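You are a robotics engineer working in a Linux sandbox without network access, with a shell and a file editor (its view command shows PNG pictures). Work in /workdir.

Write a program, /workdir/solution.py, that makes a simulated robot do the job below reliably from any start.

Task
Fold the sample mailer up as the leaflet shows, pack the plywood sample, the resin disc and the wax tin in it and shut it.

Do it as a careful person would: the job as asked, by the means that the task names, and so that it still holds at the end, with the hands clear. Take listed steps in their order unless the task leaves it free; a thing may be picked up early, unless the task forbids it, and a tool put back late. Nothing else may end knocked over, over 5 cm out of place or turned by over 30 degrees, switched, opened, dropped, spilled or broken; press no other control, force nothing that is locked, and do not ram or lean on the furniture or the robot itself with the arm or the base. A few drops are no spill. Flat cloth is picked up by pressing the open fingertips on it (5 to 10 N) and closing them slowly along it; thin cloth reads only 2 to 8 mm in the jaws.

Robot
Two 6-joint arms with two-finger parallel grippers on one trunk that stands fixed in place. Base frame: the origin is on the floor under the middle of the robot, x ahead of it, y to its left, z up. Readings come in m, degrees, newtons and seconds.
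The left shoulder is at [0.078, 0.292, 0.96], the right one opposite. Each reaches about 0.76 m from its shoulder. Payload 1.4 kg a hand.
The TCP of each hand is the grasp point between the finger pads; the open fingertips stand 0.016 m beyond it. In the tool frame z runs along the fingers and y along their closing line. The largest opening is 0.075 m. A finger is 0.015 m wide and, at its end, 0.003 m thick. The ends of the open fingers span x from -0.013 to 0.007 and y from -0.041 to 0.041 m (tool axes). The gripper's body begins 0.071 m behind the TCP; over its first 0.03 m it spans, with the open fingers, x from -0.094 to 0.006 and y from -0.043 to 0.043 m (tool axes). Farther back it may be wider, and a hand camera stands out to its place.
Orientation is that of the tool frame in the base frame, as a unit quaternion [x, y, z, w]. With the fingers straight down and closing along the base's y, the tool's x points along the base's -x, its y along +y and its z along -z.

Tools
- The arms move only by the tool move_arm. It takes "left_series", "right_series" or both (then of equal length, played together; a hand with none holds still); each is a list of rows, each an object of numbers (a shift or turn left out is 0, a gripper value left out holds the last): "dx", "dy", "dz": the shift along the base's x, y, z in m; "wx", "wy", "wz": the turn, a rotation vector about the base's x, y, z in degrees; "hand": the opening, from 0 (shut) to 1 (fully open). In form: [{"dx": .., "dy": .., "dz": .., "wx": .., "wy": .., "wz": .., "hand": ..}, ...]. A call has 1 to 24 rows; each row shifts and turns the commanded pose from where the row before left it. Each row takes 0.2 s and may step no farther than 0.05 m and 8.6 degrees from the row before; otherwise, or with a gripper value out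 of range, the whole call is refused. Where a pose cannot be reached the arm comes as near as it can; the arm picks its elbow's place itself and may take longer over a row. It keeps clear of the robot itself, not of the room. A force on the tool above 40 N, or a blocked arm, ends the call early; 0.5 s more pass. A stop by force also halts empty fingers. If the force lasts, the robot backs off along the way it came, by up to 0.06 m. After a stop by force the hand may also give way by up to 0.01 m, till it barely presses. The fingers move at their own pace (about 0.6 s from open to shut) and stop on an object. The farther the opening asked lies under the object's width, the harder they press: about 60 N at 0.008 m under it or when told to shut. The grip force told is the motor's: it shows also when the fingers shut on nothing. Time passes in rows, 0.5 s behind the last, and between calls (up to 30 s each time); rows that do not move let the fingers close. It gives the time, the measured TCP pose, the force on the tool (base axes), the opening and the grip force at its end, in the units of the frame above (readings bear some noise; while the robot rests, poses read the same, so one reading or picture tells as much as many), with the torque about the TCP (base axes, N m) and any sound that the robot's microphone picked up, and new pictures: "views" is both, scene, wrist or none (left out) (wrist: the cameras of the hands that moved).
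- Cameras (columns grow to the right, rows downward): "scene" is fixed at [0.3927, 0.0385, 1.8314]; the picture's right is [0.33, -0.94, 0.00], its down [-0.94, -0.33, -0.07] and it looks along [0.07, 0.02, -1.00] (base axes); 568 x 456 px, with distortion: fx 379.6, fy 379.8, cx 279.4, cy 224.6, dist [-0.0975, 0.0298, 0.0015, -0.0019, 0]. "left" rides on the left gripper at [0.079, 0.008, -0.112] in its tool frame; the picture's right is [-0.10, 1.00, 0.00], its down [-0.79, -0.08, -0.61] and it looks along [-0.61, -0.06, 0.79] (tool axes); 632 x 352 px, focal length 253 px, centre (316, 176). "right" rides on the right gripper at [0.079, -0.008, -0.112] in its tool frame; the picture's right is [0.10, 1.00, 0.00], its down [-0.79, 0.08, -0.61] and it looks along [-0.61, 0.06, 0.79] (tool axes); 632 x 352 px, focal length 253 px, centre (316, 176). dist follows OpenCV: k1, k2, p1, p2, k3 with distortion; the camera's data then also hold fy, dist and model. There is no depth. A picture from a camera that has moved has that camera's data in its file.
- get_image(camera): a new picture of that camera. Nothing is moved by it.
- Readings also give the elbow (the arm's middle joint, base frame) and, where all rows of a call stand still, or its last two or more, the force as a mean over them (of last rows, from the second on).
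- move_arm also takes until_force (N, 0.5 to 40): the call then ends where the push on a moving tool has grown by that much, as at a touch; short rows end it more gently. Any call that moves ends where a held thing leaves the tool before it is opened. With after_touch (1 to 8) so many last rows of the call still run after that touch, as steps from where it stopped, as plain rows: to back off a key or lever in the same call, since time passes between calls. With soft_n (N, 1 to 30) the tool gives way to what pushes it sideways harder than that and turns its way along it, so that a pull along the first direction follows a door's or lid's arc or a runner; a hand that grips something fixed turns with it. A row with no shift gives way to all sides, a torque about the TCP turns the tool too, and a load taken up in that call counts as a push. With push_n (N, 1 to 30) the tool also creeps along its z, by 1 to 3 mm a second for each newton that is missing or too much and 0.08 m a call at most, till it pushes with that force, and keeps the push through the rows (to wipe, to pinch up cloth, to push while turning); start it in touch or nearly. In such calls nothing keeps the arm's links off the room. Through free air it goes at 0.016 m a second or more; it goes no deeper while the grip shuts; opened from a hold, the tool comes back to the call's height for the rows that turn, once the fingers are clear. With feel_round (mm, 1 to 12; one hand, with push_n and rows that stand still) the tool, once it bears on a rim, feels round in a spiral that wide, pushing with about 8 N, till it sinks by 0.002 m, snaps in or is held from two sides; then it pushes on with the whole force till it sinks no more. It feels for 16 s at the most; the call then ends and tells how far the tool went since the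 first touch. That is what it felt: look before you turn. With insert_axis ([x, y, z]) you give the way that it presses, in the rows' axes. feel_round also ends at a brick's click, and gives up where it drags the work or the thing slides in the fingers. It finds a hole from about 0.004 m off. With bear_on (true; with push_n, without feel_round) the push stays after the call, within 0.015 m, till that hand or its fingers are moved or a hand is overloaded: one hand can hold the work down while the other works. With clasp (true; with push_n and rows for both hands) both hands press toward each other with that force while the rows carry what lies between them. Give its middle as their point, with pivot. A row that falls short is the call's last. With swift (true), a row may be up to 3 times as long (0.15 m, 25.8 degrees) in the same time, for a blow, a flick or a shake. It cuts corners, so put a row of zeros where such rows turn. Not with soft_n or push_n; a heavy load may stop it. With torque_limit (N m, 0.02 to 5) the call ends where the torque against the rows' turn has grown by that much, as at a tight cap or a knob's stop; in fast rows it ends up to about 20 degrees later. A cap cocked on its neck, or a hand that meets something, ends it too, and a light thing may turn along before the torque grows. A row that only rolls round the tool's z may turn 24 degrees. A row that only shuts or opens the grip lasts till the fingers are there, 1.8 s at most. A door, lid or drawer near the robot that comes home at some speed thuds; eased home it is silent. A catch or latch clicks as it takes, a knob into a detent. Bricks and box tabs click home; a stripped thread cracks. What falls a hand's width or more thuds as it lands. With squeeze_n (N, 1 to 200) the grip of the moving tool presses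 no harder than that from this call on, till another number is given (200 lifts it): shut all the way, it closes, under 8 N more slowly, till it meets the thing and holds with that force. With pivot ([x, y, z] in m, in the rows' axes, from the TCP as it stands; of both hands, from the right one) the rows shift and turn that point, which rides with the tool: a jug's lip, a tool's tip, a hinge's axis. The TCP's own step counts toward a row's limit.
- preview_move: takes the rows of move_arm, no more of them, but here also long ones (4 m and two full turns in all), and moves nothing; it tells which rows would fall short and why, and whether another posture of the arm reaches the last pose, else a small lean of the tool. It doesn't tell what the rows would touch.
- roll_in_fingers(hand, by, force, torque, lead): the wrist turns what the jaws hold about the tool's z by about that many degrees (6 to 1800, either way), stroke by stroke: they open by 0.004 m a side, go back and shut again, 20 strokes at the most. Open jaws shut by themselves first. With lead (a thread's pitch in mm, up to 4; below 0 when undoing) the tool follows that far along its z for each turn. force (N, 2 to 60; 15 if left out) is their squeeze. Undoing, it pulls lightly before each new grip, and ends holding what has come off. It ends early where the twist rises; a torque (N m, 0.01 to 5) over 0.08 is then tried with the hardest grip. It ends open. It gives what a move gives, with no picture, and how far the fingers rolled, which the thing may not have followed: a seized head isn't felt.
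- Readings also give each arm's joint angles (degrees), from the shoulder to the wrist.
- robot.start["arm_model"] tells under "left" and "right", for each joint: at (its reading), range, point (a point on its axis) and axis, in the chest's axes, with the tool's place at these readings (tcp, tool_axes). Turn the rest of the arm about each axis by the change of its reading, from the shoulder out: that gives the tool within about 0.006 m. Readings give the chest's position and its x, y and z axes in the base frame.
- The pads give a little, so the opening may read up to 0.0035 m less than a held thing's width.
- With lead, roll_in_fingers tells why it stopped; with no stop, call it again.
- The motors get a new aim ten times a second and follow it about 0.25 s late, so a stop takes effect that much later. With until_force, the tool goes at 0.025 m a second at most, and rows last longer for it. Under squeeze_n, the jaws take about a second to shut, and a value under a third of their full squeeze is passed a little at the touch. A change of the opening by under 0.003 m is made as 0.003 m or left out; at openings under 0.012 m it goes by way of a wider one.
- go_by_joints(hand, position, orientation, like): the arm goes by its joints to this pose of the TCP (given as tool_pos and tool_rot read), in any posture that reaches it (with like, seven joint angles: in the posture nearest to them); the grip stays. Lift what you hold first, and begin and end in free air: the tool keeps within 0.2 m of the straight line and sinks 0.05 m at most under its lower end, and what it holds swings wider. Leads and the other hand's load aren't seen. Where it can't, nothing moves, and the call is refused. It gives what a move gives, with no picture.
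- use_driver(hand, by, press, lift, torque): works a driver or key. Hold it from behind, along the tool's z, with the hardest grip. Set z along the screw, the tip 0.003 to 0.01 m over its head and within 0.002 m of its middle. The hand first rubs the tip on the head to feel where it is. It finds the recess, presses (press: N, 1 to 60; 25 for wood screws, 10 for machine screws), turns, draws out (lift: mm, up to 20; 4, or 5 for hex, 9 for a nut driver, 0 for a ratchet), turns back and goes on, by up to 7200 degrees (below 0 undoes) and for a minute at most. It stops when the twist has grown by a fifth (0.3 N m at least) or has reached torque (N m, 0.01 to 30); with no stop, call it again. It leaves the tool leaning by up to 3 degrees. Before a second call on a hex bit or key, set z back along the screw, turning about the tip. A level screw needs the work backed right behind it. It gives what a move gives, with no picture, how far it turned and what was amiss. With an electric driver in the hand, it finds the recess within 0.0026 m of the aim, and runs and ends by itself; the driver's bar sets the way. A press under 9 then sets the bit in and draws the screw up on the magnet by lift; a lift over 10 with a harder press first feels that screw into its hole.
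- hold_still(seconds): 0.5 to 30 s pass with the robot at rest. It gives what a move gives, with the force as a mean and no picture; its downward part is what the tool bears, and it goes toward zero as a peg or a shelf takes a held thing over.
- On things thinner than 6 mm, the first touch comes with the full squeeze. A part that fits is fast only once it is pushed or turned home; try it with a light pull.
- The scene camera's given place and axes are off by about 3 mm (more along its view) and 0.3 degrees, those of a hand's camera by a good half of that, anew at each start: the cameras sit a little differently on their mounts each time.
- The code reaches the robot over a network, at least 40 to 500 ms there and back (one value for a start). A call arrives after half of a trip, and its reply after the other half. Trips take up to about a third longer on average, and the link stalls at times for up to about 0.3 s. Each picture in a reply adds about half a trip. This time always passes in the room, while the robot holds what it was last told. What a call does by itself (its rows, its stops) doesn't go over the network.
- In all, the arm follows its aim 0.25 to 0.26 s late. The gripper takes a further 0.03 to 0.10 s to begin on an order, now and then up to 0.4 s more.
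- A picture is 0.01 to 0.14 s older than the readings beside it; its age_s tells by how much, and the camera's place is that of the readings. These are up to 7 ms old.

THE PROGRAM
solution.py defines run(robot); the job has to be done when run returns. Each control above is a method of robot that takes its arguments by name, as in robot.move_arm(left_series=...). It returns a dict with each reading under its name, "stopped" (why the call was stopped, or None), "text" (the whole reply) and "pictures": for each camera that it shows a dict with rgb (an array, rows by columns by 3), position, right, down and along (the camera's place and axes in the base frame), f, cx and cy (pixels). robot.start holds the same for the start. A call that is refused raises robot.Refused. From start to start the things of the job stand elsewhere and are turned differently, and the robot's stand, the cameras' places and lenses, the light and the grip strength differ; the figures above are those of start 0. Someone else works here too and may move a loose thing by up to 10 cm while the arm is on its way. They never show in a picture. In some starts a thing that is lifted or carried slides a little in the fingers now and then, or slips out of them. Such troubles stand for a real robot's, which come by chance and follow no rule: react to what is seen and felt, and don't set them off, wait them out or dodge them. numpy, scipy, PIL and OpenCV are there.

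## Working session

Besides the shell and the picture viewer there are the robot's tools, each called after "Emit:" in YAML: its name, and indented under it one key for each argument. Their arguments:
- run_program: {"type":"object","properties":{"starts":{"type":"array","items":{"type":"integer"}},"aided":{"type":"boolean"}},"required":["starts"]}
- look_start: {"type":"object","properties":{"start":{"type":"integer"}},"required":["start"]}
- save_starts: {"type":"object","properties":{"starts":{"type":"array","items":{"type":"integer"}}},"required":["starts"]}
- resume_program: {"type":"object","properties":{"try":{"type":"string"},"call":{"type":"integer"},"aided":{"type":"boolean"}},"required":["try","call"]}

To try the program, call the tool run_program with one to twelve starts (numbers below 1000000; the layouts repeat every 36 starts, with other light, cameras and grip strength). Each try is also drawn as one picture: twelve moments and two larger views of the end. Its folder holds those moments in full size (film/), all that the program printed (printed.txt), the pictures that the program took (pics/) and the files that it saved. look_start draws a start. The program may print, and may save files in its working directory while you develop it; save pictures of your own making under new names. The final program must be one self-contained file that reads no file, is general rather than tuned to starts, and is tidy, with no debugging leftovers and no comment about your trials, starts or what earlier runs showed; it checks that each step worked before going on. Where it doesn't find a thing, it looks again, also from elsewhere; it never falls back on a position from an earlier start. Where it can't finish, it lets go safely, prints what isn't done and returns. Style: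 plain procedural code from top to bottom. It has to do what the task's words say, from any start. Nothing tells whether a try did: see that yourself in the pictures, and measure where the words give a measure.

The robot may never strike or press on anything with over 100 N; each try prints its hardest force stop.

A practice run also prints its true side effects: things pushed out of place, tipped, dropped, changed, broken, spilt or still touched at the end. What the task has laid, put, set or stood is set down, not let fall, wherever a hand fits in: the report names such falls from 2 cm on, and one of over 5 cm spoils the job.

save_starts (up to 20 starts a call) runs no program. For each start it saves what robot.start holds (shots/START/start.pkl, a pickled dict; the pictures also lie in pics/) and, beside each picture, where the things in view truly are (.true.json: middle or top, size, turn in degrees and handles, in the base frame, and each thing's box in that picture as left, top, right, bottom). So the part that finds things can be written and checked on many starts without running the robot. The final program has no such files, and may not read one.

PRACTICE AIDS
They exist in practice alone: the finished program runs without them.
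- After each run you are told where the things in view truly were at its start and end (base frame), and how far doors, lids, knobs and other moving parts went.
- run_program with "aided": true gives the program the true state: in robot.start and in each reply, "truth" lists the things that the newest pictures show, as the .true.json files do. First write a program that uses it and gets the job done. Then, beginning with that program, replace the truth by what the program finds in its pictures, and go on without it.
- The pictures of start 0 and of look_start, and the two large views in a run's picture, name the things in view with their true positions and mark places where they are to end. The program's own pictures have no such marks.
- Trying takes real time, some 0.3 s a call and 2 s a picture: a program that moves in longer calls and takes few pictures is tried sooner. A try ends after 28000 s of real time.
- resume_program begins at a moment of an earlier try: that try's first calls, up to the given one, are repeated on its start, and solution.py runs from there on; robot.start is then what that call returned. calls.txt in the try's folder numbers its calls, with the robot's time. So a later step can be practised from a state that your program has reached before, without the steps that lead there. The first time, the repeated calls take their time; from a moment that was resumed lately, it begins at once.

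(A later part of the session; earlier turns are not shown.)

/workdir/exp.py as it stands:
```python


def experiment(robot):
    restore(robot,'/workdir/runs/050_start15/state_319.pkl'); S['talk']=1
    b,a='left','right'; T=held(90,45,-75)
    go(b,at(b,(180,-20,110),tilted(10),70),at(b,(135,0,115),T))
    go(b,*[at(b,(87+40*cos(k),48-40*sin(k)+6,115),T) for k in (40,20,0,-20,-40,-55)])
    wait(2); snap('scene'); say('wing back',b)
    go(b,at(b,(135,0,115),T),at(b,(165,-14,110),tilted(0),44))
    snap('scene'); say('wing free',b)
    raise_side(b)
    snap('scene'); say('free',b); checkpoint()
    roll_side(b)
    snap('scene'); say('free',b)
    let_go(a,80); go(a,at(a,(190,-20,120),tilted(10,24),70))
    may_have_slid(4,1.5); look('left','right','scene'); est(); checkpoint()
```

```bash
cd /workdir && head -9 runs/051_start15/printed.txt | cut -c1-200; python3 - <<'EOF'
import pickle
for n,sent,r,x in pickle.load(open('/workdir/runs/051_start15/moves.pkl','rb')):
    if n in (349,351): print(r['text'][:1500]); print('---')
EOF
```

```text
#323 398s/63 wing back L [111.6  81.8 112.7] F[-2.1  0.9  0.4] o0 front=88.4 back=86.6 lid=-4.1 LBE=83.1 LW=-27.4 LI=4.2 RFE=89.3 RBE=89.3 RO=89.5 RT=94.7 RI=84.7 M[412.  89. 741.] -95 t0
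#325 400s/69 wing free L [167.3 -15.4 109.6] F[-4.2  0.7 -0.6] o44 front=88.4 back=87.3 lid=-1.4 LFE=87.6 LW=-3.8 LI=4.2 RFE=89.3 RBE=89.3 RO=89.5 RT=94.7 RI=84.7 M[412.  89. 741.] -95 t0
#327 405s/77 gripped L [160.1 -13.8  37.6] F[2.1 0.  1.3] o2 front=88.4 back=87.4 LFE=87.6 LT=87.6 LI=2.7 RFE=89.4 RBE=89.3 RO=89.5 RT=94.7 RI=84.7 M[412.  89. 741.] -95 t0
#330 409s/89 raised L [113.8 -17.6  91.6] F[-3.2  2.8 -1.4] o2 front=88.4 back=87.7 LFE=87.6 LO=68.9 LT=34.1 LI=-3.2 RFE=89.4 RBE=89.4 RO=89.5 RT=94.8 RI=84.7 M[412.  90. 741.] -94 t0
#334 414s/99 free L [190.6 -16.4 118.4] F[-0.4 -0.8  1.7] o46 front=88.4 back=88.1 lid=-1.3 LT=60.0 LI=1.2 RFE=89.4 RBE=89.4 RO=89.5 RT=94.8 RI=84.5 M[412.  90. 741.] -94 t0
   checkpoint 334
#336 416s/105 before L [150.3 -18.7  14. ] F[0.2 4.4 2.8] o54 front=88.4 back=88.1 LFE=89.2 LO=53.4 LT=107.0 LI=3.9 RFE=89.4 RBE=89.4 RO=89.5 RT=94.8 RI=84.5 M[412.  90. 741.] -94 t0
#338 417s/108 miss [ 0.8 -1.8  1.7] lead [0. 0. 0.] L [119.1 -17.6  47.6] F[ 2.2  2.8 -3.1] o54 front=88.4 LFE=87.7 LBE=83.9 LO=48.8 LT=101.2 LI=4.7 RFE=89.4 RBE=89.4 RO=89.5 RT=94.8 RI=84.5 M[412.  9
#340 419s/113 miss [ 0.9 -3.6  2.9] lead [ 0.7 -1.4  1.4] L [102.2 -17.6  61.2] F[ 4.6  4.  -5.1] o54 front=88.5 LFE=87.7 LBE=87.3 LO=72.7 LT=79.1 LI=3.9 RFE=89.4 RBE=89.4 RO=89.5 RT=94.8 RI=84.5 M[41
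time: 426.0
left_tool_pos: [0.3926, 0.1679, 0.7846]
left_tool_rot: [0.033, 0.961, 0.021, 0.274]
left_force: [1.5, 0.4, 1.6]
left_moment: [0.08, 0.05, 0.03]
left_opening: 0.0364
left_grip_force: 1.4
left_joint angles: [26.2, 21.3, 0.0, 132.2, -2.1, 104.6, 18.5]
left_elbow: [0.1641, 0.2489, 1.206]
right_tool_pos: [0.402, 0.035, 0.7535]
right_tool_rot: [0.018, 0.963, 0.107, 0.245]
right_force: [-4.6, -3.8, 15.1]
right_moment: [-0.23, 0.07, -0.08]
right_opening: 0.0
right_grip_force: 45.5
right_joint angles: [44.7, 43.5, 0.0, 102.6, 4.8, 101.2, 44.0]
right_elbow: [0.203, -0.158, 1.151]
left joints allow a turn about the tool's z of: [30.0, -100.0]
chest position: [-0.0003, -0.0001, 0.9599]
chest axes: [[1.0, 0.0, 0.0003], [0.0, 1.0, 0.0001], [-0.0003, -0.0001, 1.0]]
---
time: 428.1
left_tool_pos: [0.3944, 0.1758, 0.7793]
left_tool_rot: [0.028, 0.959, 0.017, 0.281]
left_force: [-0.9, 1.6, 1.2]
left_moment: [0.0, 0.01, 0.0]
left_opening: 0.0245
left_grip_force: 1.3
left_joint angles: [24.8, 21.6, 0.0, 134.0, -5.4, 104.0, 17.7]
left_elbow: [0.1669, 0.2507, 1.205]
right_tool_pos: [0.4032, 0.0354, 0.7552]
right_tool_rot: [0.019, 0.963, 0.108, 0.248]
right_force: [-1.8, -1.1, 4.6]
right_moment: [0.05, -0.08, 0.0]
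right_opening: 0.0
right_grip_force: 44.4
right_joint angles: [44.7, 43.3, 0.0, 102.6, 4.7, 101.4, 44.0]
right_elbow: [0.203, -0.1579, 1.152]
left joints allow a turn about the tool's z of: [40.0, -100.0]
chest position: [-0.0001, -0.0, 0.9599]
chest axes: [[1.0, 0.0, 0.0001], [0.0, 1.0, 0.0001], [-0.0001, -0.0001, 1.0]]
stopped in row 1 (left hand): the held thing left the tool; the commanded pose is now the measured one
---
```

```bash
cd /workdir && ls && wc -l src/*.py && cat build.sh
```

```text
__pycache__
build.sh
chk.py
d1.py
d2.py
d3.py
d4.py
d5.py
d6.py
d7.py
d8.py
d9.py
dev.py
exp.py
fit0.py
fit1.py
geo.py
k1.py
k2.py
k3.py
k4.py
k5.py
k6.py
lib0.py
mock.py
mont.py
opt.py
pics
runs
shots
slide_draft.py
solution.py
src
start0
t1.py
top.py
util.py
v
  160 src/a_model.py
  291 src/b_see.py
  186 src/c_move.py
  205 src/f_fold.py
   62 src/z_debug.py
  904 total
#!/bin/bash
# build.sh exp.py : development build
cd /workdir; cat src/[a-y]_*.py src/z_debug.py $1 > solution.py; python3 -m py_compile solution.py && date
```

```bash
cd /workdir && cat src/a_model.py src/b_see.py
```

```text
import cv2
import numpy as np
from scipy.spatial.transform import Rotation

# Lengths are in mm and angles in degrees. The mailer's own frame has its origin on the table under the middle of
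# the bottom panel, x along the box (left end negative), y towards the lid and z up.
TABLE = 740.0
CARD = 2.6
HANDS = ("left", "right")
SIDE = {"left": 1, "right": -1}
OTHER = {"left": "right", "right": "left"}
DOWN = np.diag([-1.0, 1.0, -1.0])
TIP = np.array([1.0, 0.0, 14.0])
FINGER_END = np.array([[x, y, z] for z, xs, ys in ((14, (-5, 7), (0, 2.3)), (-12, (-25.6, 7.7), (0, 6.4)))
                       for x in xs for y in ys])
RANGE = np.array([[-148, 173], [-88, 118], [16, 175], [-88, 88], [2, 178], [-118, 118]], float)
S = {}


class Trouble(Exception):
    pass


def turn(vector):
    """Rotation matrix of a rotation vector."""
    angle = np.radians(np.sqrt(np.dot(vector, vector)))
    if angle < 1e-9:
        return np.eye(3)
    x, y, z = np.radians(vector) / angle
    k = np.array([[0, -z, y], [z, 0, -x], [-y, x, 0]])
    return np.eye(3) + np.sin(angle) * k + (1 - np.cos(angle)) * k @ k


def turn_between(a, b):
    return np.degrees(Rotation.from_matrix(b @ a.T).as_rotvec())


def wrap(angle):
    return (angle + 180) % 360 - 180


def sin(angle):
    return np.sin(np.radians(angle))


def cos(angle):
    return np.cos(np.radians(angle))


# ---------------------------------------------------------------- the arms

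def forward(hand, q):
    """TCP position, tool axes, and a point and the axis of each joint."""
    s = SIDE[hand]
    points = np.array([[60, 0, 919], [80, 0, 960], [80, 0, 1224], [325, 0, 1284], [325, 0, 1210], [325, 0, 1175],
                       [281, 0, 1043.7]]) + [0, 300 * s, 0]
    axes = np.array([[0, 0, -s], [0, 1, 0], [0, 1, 0], [0, 1, 0], [s, 0, 0], [0, 0, s]], float)
    tool = DOWN
    for j, angle in enumerate(q - np.array([0, 0, 90, 90, 90, 0])):
        r = turn(axes[j] * angle)
        points[j + 1:] = points[j] + (points[j + 1:] - points[j]) @ r.T
        axes[j + 1:] = axes[j + 1:] @ r.T
        tool = r @ tool
    return points[6], tool, points[:6], axes


def inverse(hand, position, tool):
    """Joint angles for a TCP pose; the elbow comes out under its range where the pose is too far away."""
    s = SIDE[hand]
    wrist = position - tool @ [44, 0, 166.3] - [60, 300 * s, 960]
    bearing = np.degrees(np.arctan2(wrist[1], wrist[0]))
    pitch, lean, roll = Rotation.from_matrix(turn([0, 0, -bearing]) @ tool @ DOWN).as_euler("YXZ", degrees=True)
    out, up = np.hypot(wrist[0], wrist[1]) + 74 * sin(pitch) - 20, wrist[2] + 74 * cos(pitch)
    bend = np.degrees(np.arccos(np.clip((out ** 2 + up ** 2 - 264 ** 2 - 252.24 ** 2) / (2 * 264 * 252.24), -1, 1)))
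    shoulder = np.degrees(np.arctan2(out, up) - np.arctan2(252.24 * sin(bend), 264 + 252.24 * cos(bend)))
    elbow = bend + 13.76
    return np.array([-s * bearing, shoulder, elbow, 180 + pitch - shoulder - elbow, 90 + s * lean, s * roll])


def hand_hulls(opening):
    """Convex pieces of the gripper, in the tool frame."""
    sections = [(14, -5, 2.3), (-12, -25.6, 6.4), (-60, -60, 24), (-71, -80, 24)]
    pieces = [np.array([[x, y, z] for x in (-94, 6) for y in (-45, 45) for z in (-71, -101)], float)]
    for s in (1, -1):
        for pair in (sections[:2], sections[1:]):
            pieces.append(np.array([[x, s * (opening / 2 + y), z] for z, back, thick in pair
                                    for x in (back, 6) for y in (0, thick)], float))
    return pieces


# ---------------------------------------------------------------- the mailer

def die_cut():
    """Each panel's parent, a point and the axis of its crease, and its outline when flat."""
    notch = [(-11 * cos(a), -104 + 11 * sin(a)) for a in range(0, 181, 30)]
    panels = {
        "bottom": (None, None, None, [(-98.2, -46.5), (98.2, -46.5), (98.2, 46.5), (-98.2, 46.5)]),
        "front": ("bottom", (0, -46.5), (-1, 0), [(-94.8, -104), *notch, (94.8, -104), (94.8, -46.5), (-94.8, -46.5)]),
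        "back": ("bottom", (0, 46.5), (1, 0), [(-94.8, 46.5), (94.8, 46.5), (94.8, 104.5), (-94.8, 104.5)]),
        "lid": ("back", (0, 104.5), (1, 0), [(-87, 104.5), (87, 104.5), (87, 194.3), (-87, 194.3)]),
        "flap": ("lid", (0, 194.3), (1, 0), [(-81, 194.3), (81, 194.3), (81, 226), (78, 236), (71, 243), (61, 246),
                                             (-61, 246), (-71, 243), (-78, 236), (-81, 226)])}
    ear = [(94.8, 50), (135.5, 50), (135.5, 87), (112, 102), (94.8, 102)]
    wing = [(87, 107), (100, 112), (113, 121), (126, 135), (135.5, 150), (135.5, 171), (87, 187)]
    for hand in HANDS:
        s = -SIDE[hand]
        for name, parent, crease, outline in [
                ("front ear", "front", 94.8, [(x, -y) for x, y in ear[::-1]]),
                ("back ear", "back", 94.8, ear),
                ("wing", "lid", 87, wing),
                ("outer", "bottom", 98.2, [(98.2, -47.5), (156.2, -47.5), (156.2, 47.5), (98.2, 47.5)]),
                ("top", hand + " outer", 156.2, [(156.2, -44), (163.1, -44), (163.1, 44), (156.2, 44)]),
                ("inner", hand + " top", 163.1, [(163.1, -43.5), (219, -41), (219, 41), (163.1, 43.5)])]:
            panels[hand + " " + name] = (parent, (s * crease, 0), (0, -s), [(s * x, y) for x, y in outline[::s]])
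    return {name: (parent, point and np.array([*point, CARD / 2]), axis and np.array([*axis, 0.0]),
                   np.array([[x, y, CARD / 2] for x, y in outline]))
            for name, (parent, point, axis, outline) in panels.items()}


PANELS = die_cut()
CREASES = list(PANELS)[1:]


def panel_frames(angles):
    """For each panel the turn and shift that take it from flat to folded, in the mailer's frame."""
    frames = {"bottom": (np.eye(3), np.zeros(3))}
    for name in CREASES:
        parent, point, axis, _ = PANELS[name]
        r, (above, shift) = turn(axis * angles.get(name, 0.0)), frames[parent]
        frames[name] = (above @ r, above @ (point - r @ point) + shift)
    return frames


def edge_samples():
    """Points along all panels' edges, the outward direction at each, and the panel's number."""
    points, normals, owners = [], [], []
    for k, (_, _, _, outline) in enumerate(PANELS.values()):
        for a, b in zip(outline, np.roll(outline, -1, 0)):
            length = np.linalg.norm(b - a)
            count = max(1, int(length / 4))
            for i in range(count):
                points.append(a + (b - a) * (i + 0.5) / count)
                normals.append(np.array([b[1] - a[1], a[0] - b[0], 0]) / length)
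                owners.append(k)
    return np.array(points), np.array(normals), np.array(owners)


def carried_by(crease):
    """Which panels move when this crease is bent."""
    names = {crease}
    for name in CREASES:
        if PANELS[name][0] in names:
            names.add(name)
    return np.array([name in names for name in PANELS])


EDGE, EDGE_NORMAL, EDGE_PANEL = edge_samples()
CARRIED = np.array([carried_by(name)[EDGE_PANEL] for name in CREASES])


# ---------------------------------------------------------------- seeing
# One state vector, with its covariance, holds the mailer's pose and creases, the offsets of each arm's joints, the
# errors of the cameras' mounts, and the play that is new in each picture. Every picture refines it.

POSE = slice(0, 3)
FOLDS = slice(3, 19)
OFFSETS = {"left": slice(19, 25), "right": slice(25, 31)}
MOUNT = {"left": slice(31, 37), "right": slice(37, 43), "scene": slice(43, 49)}
PLAY = slice(49, 55)


def start_state():
    spread = np.zeros(55)
    spread[POSE], spread[FOLDS], spread[PLAY] = (10, 10, 3), 0.3, (0.3, 0.3, 0.3, 0.6, 0.6, 0.6)
    spread[MOUNT["scene"]] = 0.3, 0.3, 0.3, 3, 3, 4
    for hand in HANDS:
        spread[OFFSETS[hand]] = 0.5, 0.5, 0.7, 2, 2, 2.5
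        spread[MOUNT[hand]] = 0.2, 0.2, 0.2, 1.6, 1.6, 1.6
    S.update(x=np.zeros(55), cov=np.diag(spread ** 2), grey={})


def folds():
    return dict(zip(CREASES, S["x"][FOLDS]))


def reset(index, value, spread):
    S["x"][index] = value
    S["cov"][index, :] = S["cov"][:, index] = 0
    S["cov"][index, index] = spread ** 2


def expect(angles, spread):
    """Says where creases should stand now, and how sure that is."""
    for name, angle in angles.items():
        reset(FOLDS.start + CREASES.index(name), angle, spread)


def may_have_slid(distance, angle):
    S["cov"][POSE, POSE] += np.diag([distance, distance, angle]) ** 2


def mailer_frame():
    x, y, yaw = S["x"][POSE]
    return turn([0, 0, yaw]), np.array([x, y, TABLE])


def joints(hand):
    return np.delete(np.array(S["reply"][hand + "_joint angles"], float), 2)


def read_pose(hand):
    reply = S["reply"]
    return np.array(reply[hand + "_tool_pos"]) * 1000, Rotation.from_quat(reply[hand + "_tool_rot"]).as_matrix()


def true_arm(hand):
    """The arm as it truly stands: its reading, put right by the joints' offsets."""
    position, tool = read_pose(hand)
    plain, plain_tool, _, _ = forward(hand, joints(hand))
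    true, true_tool, points, axes = forward(hand, joints(hand) + S["x"][OFFSETS[hand]])
    return position + true - plain, true_tool @ plain_tool.T @ tool, points, axes


def camera(name, picture):
    """Where the camera truly is, and the twists (state index, axis, point) by which the state moves it."""
    axes = np.array([picture["right"], picture["down"], picture["along"]], float).T
    place, mount, twists = np.array(picture["position"]) * 1000, S["x"][MOUNT[name]], []
    if name in HANDS:
        position, tool = read_pose(name)
        true, true_tool, points, joint_axes = true_arm(name)
        play = S["x"][PLAY]
        r = turn(play[:3]) @ true_tool @ tool.T
        place, axes = true + play[3:] + r @ (place - position), r @ axes
        twists += [(OFFSETS[name].start + j, joint_axes[j], points[j]) for j in range(6)]
        twists += [(PLAY.start + j, np.eye(3)[j % 3], true if j < 3 else None) for j in range(6)]
    twists += [(MOUNT[name].start + j, axes[:, j % 3], place if j < 3 else None) for j in range(6)]
    return {"place": place + axes @ mount[3:], "axes": axes @ turn(mount[:3]), "twists": twists,
            "f": np.array([picture["f"], picture.get("fy", picture["f"])]),
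            "centre": np.array([picture["cx"], picture["cy"]]), "dist": picture.get("dist"),
            "shape": picture["rgb"].shape[:2]}


def project(cam, points):
    local = (points - cam["place"]) @ cam["axes"]
    flat = local[..., :2] / np.maximum(local[..., 2:], 5.0)
    if cam["dist"] is not None:
        k1, k2, p1, p2, k3 = cam["dist"]
        x, y = flat[..., 0], flat[..., 1]
        r2 = np.minimum(x * x + y * y, 1.6)
        gain = 1 + k1 * r2 + k2 * r2 ** 2 + k3 * r2 ** 3
        flat = np.stack([x * gain + 2 * p1 * x * y + p2 * (r2 + 2 * x * x),
                         y * gain + p1 * (r2 + 2 * y * y) + 2 * p2 * x * y], -1)
    return flat * cam["f"] + cam["centre"]


def sample(image, pixels):
    pixels = np.clip(pixels, -9000, 9000).astype(np.float32)
    return cv2.remap(image, pixels[..., 0], pixels[..., 1], cv2.INTER_LINEAR, borderValue=np.nan)


def paint(mask, cam, points, convex=True):
    """Fills the picture of a polygon, or of a convex body, as far as it lies before the camera."""
    depth = (points - cam["place"]) @ cam["axes"][:, 2] - 10
    kept = []
    for i in range(len(points)):
        if depth[i] >= 0:
            kept.append(points[i])
        for j in range(i) if convex else [(i + 1) % len(points)]:
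            if depth[i] * depth[j] < 0:
                kept.append(points[i] + (points[j] - points[i]) * depth[i] / (depth[i] - depth[j]))
    if len(kept) > 2:
        pixels = np.round(np.clip(project(cam, np.array(kept)), -20000, 20000) * 4).astype(np.int32)
        cv2.fillPoly(mask, [cv2.convexHull(pixels) if convex else pixels], 1, shift=2)


def robot_mask(name, cam):
    """The pixels that the robot's own arms may cover."""
    mask = np.zeros(cam["shape"], np.uint8)
    ball = np.array([[x, y, z] for x in (-1, 0, 1) for y in (-1, 0, 1) for z in (-1, 0, 1) if (x + y + z) % 2], float)
    ball /= np.linalg.norm(ball, axis=1)[:, None]
    for hand in HANDS:
        position, tool, points, axes = true_arm(hand)
        for piece in hand_hulls(S["reply"][hand + "_opening"] * 1000):
            paint(mask, cam, position + (piece + (hand != name) * 3 * np.sign(piece - piece.mean(0))) @ tool.T)
        if hand != name:
            rods = [(points[1], points[2], 55), (points[2], points[3], 55), (points[3], points[4], 70),
                    (points[4], position + tool @ [-44, 0, -110], 50),
                    (points[4], points[4] + 65 * SIDE[hand] * axes[4], 48),
                    (position + tool @ [0, 0, -125], position + tool @ [85, 0, -118], 22)]
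            for a, b, radius in rods:
                paint(mask, cam, np.vstack([a + radius * ball, b + radius * ball]))
    if name in HANDS:
        mask[255:, 170:470] = 1
    else:
        paint(mask, cam, np.array([[x, y, z] for x in (-130, 125) for y in (-400, 400) for z in (860, 920)], float))
    return cv2.dilate(mask, np.ones((9, 9) if name in HANDS else (3, 3))) > 0


def tint(rgb):
    """How much redder than blue each pixel is: the same in light and in shade."""
    soft = cv2.GaussianBlur(rgb.astype(np.float32), (0, 0), 0.7)
    return np.log((soft[..., 0] + 2) / (soft[..., 2] + 2)), soft.max(-1)


def card_map(name, rgb, hidden):
    """1 on card, 0 on the grey table, NaN behind the robot."""
    colour, light = tint(rgb)
    if name not in S["grey"]:
        counts = np.histogram(colour[~hidden & (light > 50)], np.arange(-0.4, 1.4, 0.01))[0].astype(float)
        counts = cv2.GaussianBlur(counts[None], (0, 0), 2.5)[0]
        S["grey"][name] = -0.395 + 0.01 * np.argmax(counts[:-38] * counts[38:])
    card = np.clip((colour - S["grey"][name]) / 0.38, 0, 1).astype(np.float32)
    card[light < 18] = 0
    card[hidden] = np.nan
    return card


def outline(cam):
    """The points of the mailer's outline in this view: places, pixels, outward directions, sample numbers."""
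    r, origin = mailer_frame()
    frames = [(r @ a, r @ b + origin) for a, b in panel_frames(folds()).values()]
    mask = np.zeros(cam["shape"], np.uint8)
    for (a, b), (_, _, _, corners) in zip(frames, PANELS.values()):
        for face in (-CARD / 2, CARD / 2):
            paint(mask, cam, (corners + [0, 0, face]) @ a.T + b, convex=False)
    turns, shifts = np.array([a for a, _ in frames])[EDGE_PANEL], np.array([b for _, b in frames])[EDGE_PANEL]
    points = np.einsum("nij,nj->ni", turns, EDGE) + shifts
    outward, face = np.einsum("nij,nj->ni", turns, EDGE_NORMAL), turns[:, :, 2]
    pixels = project(cam, points)
    along = project(cam, points + np.cross(face, outward)) - pixels
    stride = np.linalg.norm(along, axis=1) + 1e-9
    normals = np.c_[along[:, 1], -along[:, 0]] / stride[:, None]
    normals *= np.sign(((project(cam, points + outward) - pixels) * normals).sum(1))[:, None]
    points = points + face * CARD / 2 * np.sign(((project(cam, points + face) - pixels) * normals).sum(1))[:, None]
    pixels = project(cam, points)
    beyond = sample(mask.astype(np.float32), pixels[:, None] + normals[:, None] * np.array([2.5, 5])[:, None])
    seen = np.flatnonzero((beyond.max(1) < 0.3) & ((points - cam["place"]) @ cam["axes"][:, 2] > 25) & (stride > 0.1))
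    return points[seen], pixels[seen], normals[seen], seen


def slopes(cam, points, pixels, normals, seen):
    """How far each outline point moves along its direction, in pixels, for each element of the state."""
    gradient = np.stack([((project(cam, points + 0.1 * e) - pixels) * normals).sum(1) / 0.1 for e in np.eye(3)], 1)
    r, origin = mailer_frame()
    frames = panel_frames(folds())
    table = np.zeros((len(points), len(S["x"])))
    table[:, :2] = gradient[:, :2]
    table[:, 2] = np.radians(np.cross(points - origin, gradient)[:, 2])
    for k, name in enumerate(CREASES):
        (a, b), (_, point, axis, _) = frames[name], PANELS[name]
        lever = points - origin - r @ (a @ point + b)
        table[:, FOLDS.start + k] = np.radians(np.cross(lever, gradient) @ (r @ a @ axis)) * CARRIED[k, seen]
    for index, axis, point in cam["twists"]:
        table[:, index] = -(gradient @ axis if point is None else np.radians(np.cross(points - point, gradient) @ axis))
    return table


def find_edges(card, pixels, normals, reach):
    """The nearest step from card to no card along each direction, within reach: its distance and strength."""
    steps = np.arange(-reach.max() - 2, reach.max() + 2.1, 0.5)
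    profile = sample(card, pixels[:, None] + steps[None, :, None] * normals[:, None])
    drop, steps = np.nan_to_num(profile[:, :-8] - profile[:, 8:]), steps[4:-4]
    best = (drop * (abs(steps) <= reach[:, None]) * (1 - 0.3 * abs(steps) / reach[:, None])).argmax(1)
    strength = drop[np.arange(len(best)), best] * (abs(steps[best]) <= reach)
    weight = np.clip(drop - 0.6 * strength[:, None], 0, 1) * (abs(np.arange(len(steps)) - best[:, None]) < 7)
    return (weight * steps).sum(1) / (weight.sum(1) + 1e-9), strength


def refine(name, picture, card, prior, reaches):
    """Fits the state to the picture's edges. Returns the information matrix and the matched share and count."""
    inverse_cov = np.linalg.inv(S["cov"])
    information, share, count = inverse_cov, 0.0, 0
    for limit in reaches:
        cam = camera(name, picture)
        points, pixels, normals, seen = outline(cam)
        if len(seen) < 8:
            return inverse_cov, 0.0, 0
        table = slopes(cam, points, pixels, normals, seen)
        reach = np.clip(2.5 * np.sqrt(((table @ S["cov"]) * table).sum(1)) + 2, 3, limit)
        gap, strength = find_edges(card, pixels, normals, reach)
        found, step = strength > 0.35, np.zeros(len(prior))
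        for _ in range(4):
            weight = found * 0.3 / (1 + ((gap - table @ step) / np.maximum(0.8, reach / 4)) ** 2)
            information = inverse_cov + table.T @ (table * weight[:, None])
            step = np.linalg.solve(information, table.T @ (weight * gap) + inverse_cov @ (prior - S["x"]))
        S["x"] = S["x"] + step
        visible = np.isfinite(sample(card, pixels[:, None] + normals[:, None] * np.array([-3, 3])[:, None]).sum(1))
        count = int((found & (abs(gap - table @ step) < 1.8)).sum())
        share = count / max(1, visible.sum())
    return information, share, count


def rough_aim(name, picture, card):
    """A first guess at a wrist's offsets, from a search for the turn that puts card inside the outline."""
    cam = camera(name, picture)
    points, pixels, normals, seen = outline(cam)
    table = slopes(cam, points, pixels, normals, seen)[:, OFFSETS[name]][:, 3:]
    guesses = np.stack(np.meshgrid(*[np.arange(-7, 7.1, 1.0)] * 3), -1).reshape(-1, 3)
    moved = pixels + (guesses @ table.T)[..., None] * normals
    score = np.nansum(sample(card, moved - 6 * normals) - sample(card, moved + 6 * normals), 1)
    S["x"][OFFSETS[name]][3:] += guesses[np.argmax(score - 0.2 * (guesses ** 2).sum(1))]


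def sight_fingers(hand, picture):
    """Finds how the camera sits on its mount, from where the open fingers show in its picture."""
    dark = -np.log(cv2.GaussianBlur(picture["rgb"].astype(np.float32).mean(2), (0, 0), 0.6) + 8)
    position, tool, _, _ = true_arm(hand)
    shift = S["x"][MOUNT[hand]][3:]
    for reach in (10.0, 7.0, 4.0, 3.0, 2.0):
        cam, points, normals = camera(hand, picture), [], []
        for side in (1, -1):
            corners = position + (FINGER_END + [0, S["reply"][hand + "_opening"] * 500, 0]) * [1, side, 1] @ tool.T
            pixels = project(cam, corners)
            ring = cv2.convexHull(pixels.astype(np.float32), returnPoints=False)[:, 0]
            for i, j in zip(ring, np.roll(ring, -1)):
                run, length = pixels[j] - pixels[i], np.linalg.norm(pixels[j] - pixels[i])
                count = max(1, int(length / 3)) if min(i, j) < 4 else 0
                points += [corners[i] + (corners[j] - corners[i]) * (k + 0.5) / count for k in range(count)]
                normals += [np.array([run[1], -run[0]]) / length] * count
        points, normals = np.array(points), np.array(normals)
        pixels = project(cam, points)
        table = np.stack([((project(cam, points - axis) - pixels) * normals).sum(1) for axis in cam["axes"].T], 1)
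        gap, strength = find_edges(dark, pixels, normals, np.full(len(points), reach))
        weight = (strength > 0.15) / (1 + (gap / (reach / 2)) ** 2)
        shift += np.linalg.solve(table.T @ (table * weight[:, None]) + 0.2 * np.eye(3),
                                 table.T @ (weight * gap) - 0.2 * shift)
    for j in range(3):
        reset(MOUNT[hand].start + 3 + j, shift[j], 0.5 if weight.mean() > 0.5 else 1.6)


def use_picture(name, picture):
    """Refines the state from one picture; says which share of the outline in view lay where it should."""
    first = name not in S["grey"]
    for j, spread in enumerate((0.3, 0.3, 0.3, 0.6, 0.6, 0.6)):
        reset(PLAY.start + j, 0.0, spread)
    if first and name in HANDS:
        sight_fingers(name, picture)
    card = card_map(name, picture["rgb"], robot_mask(name, camera(name, picture)))
    prior = S["x"].copy()
    if first and name in HANDS:
        rough_aim(name, picture, card)
    information, share, count = refine(name, picture, card, prior, (24, 18, 13, 9, 6, 4, 3, 3))
    if share < 0.5 or count < 20:
        S["x"] = prior
        if first:
            del S["grey"][name]
        return 0.0
    S["cov"] = np.linalg.inv(information)
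    return share
```

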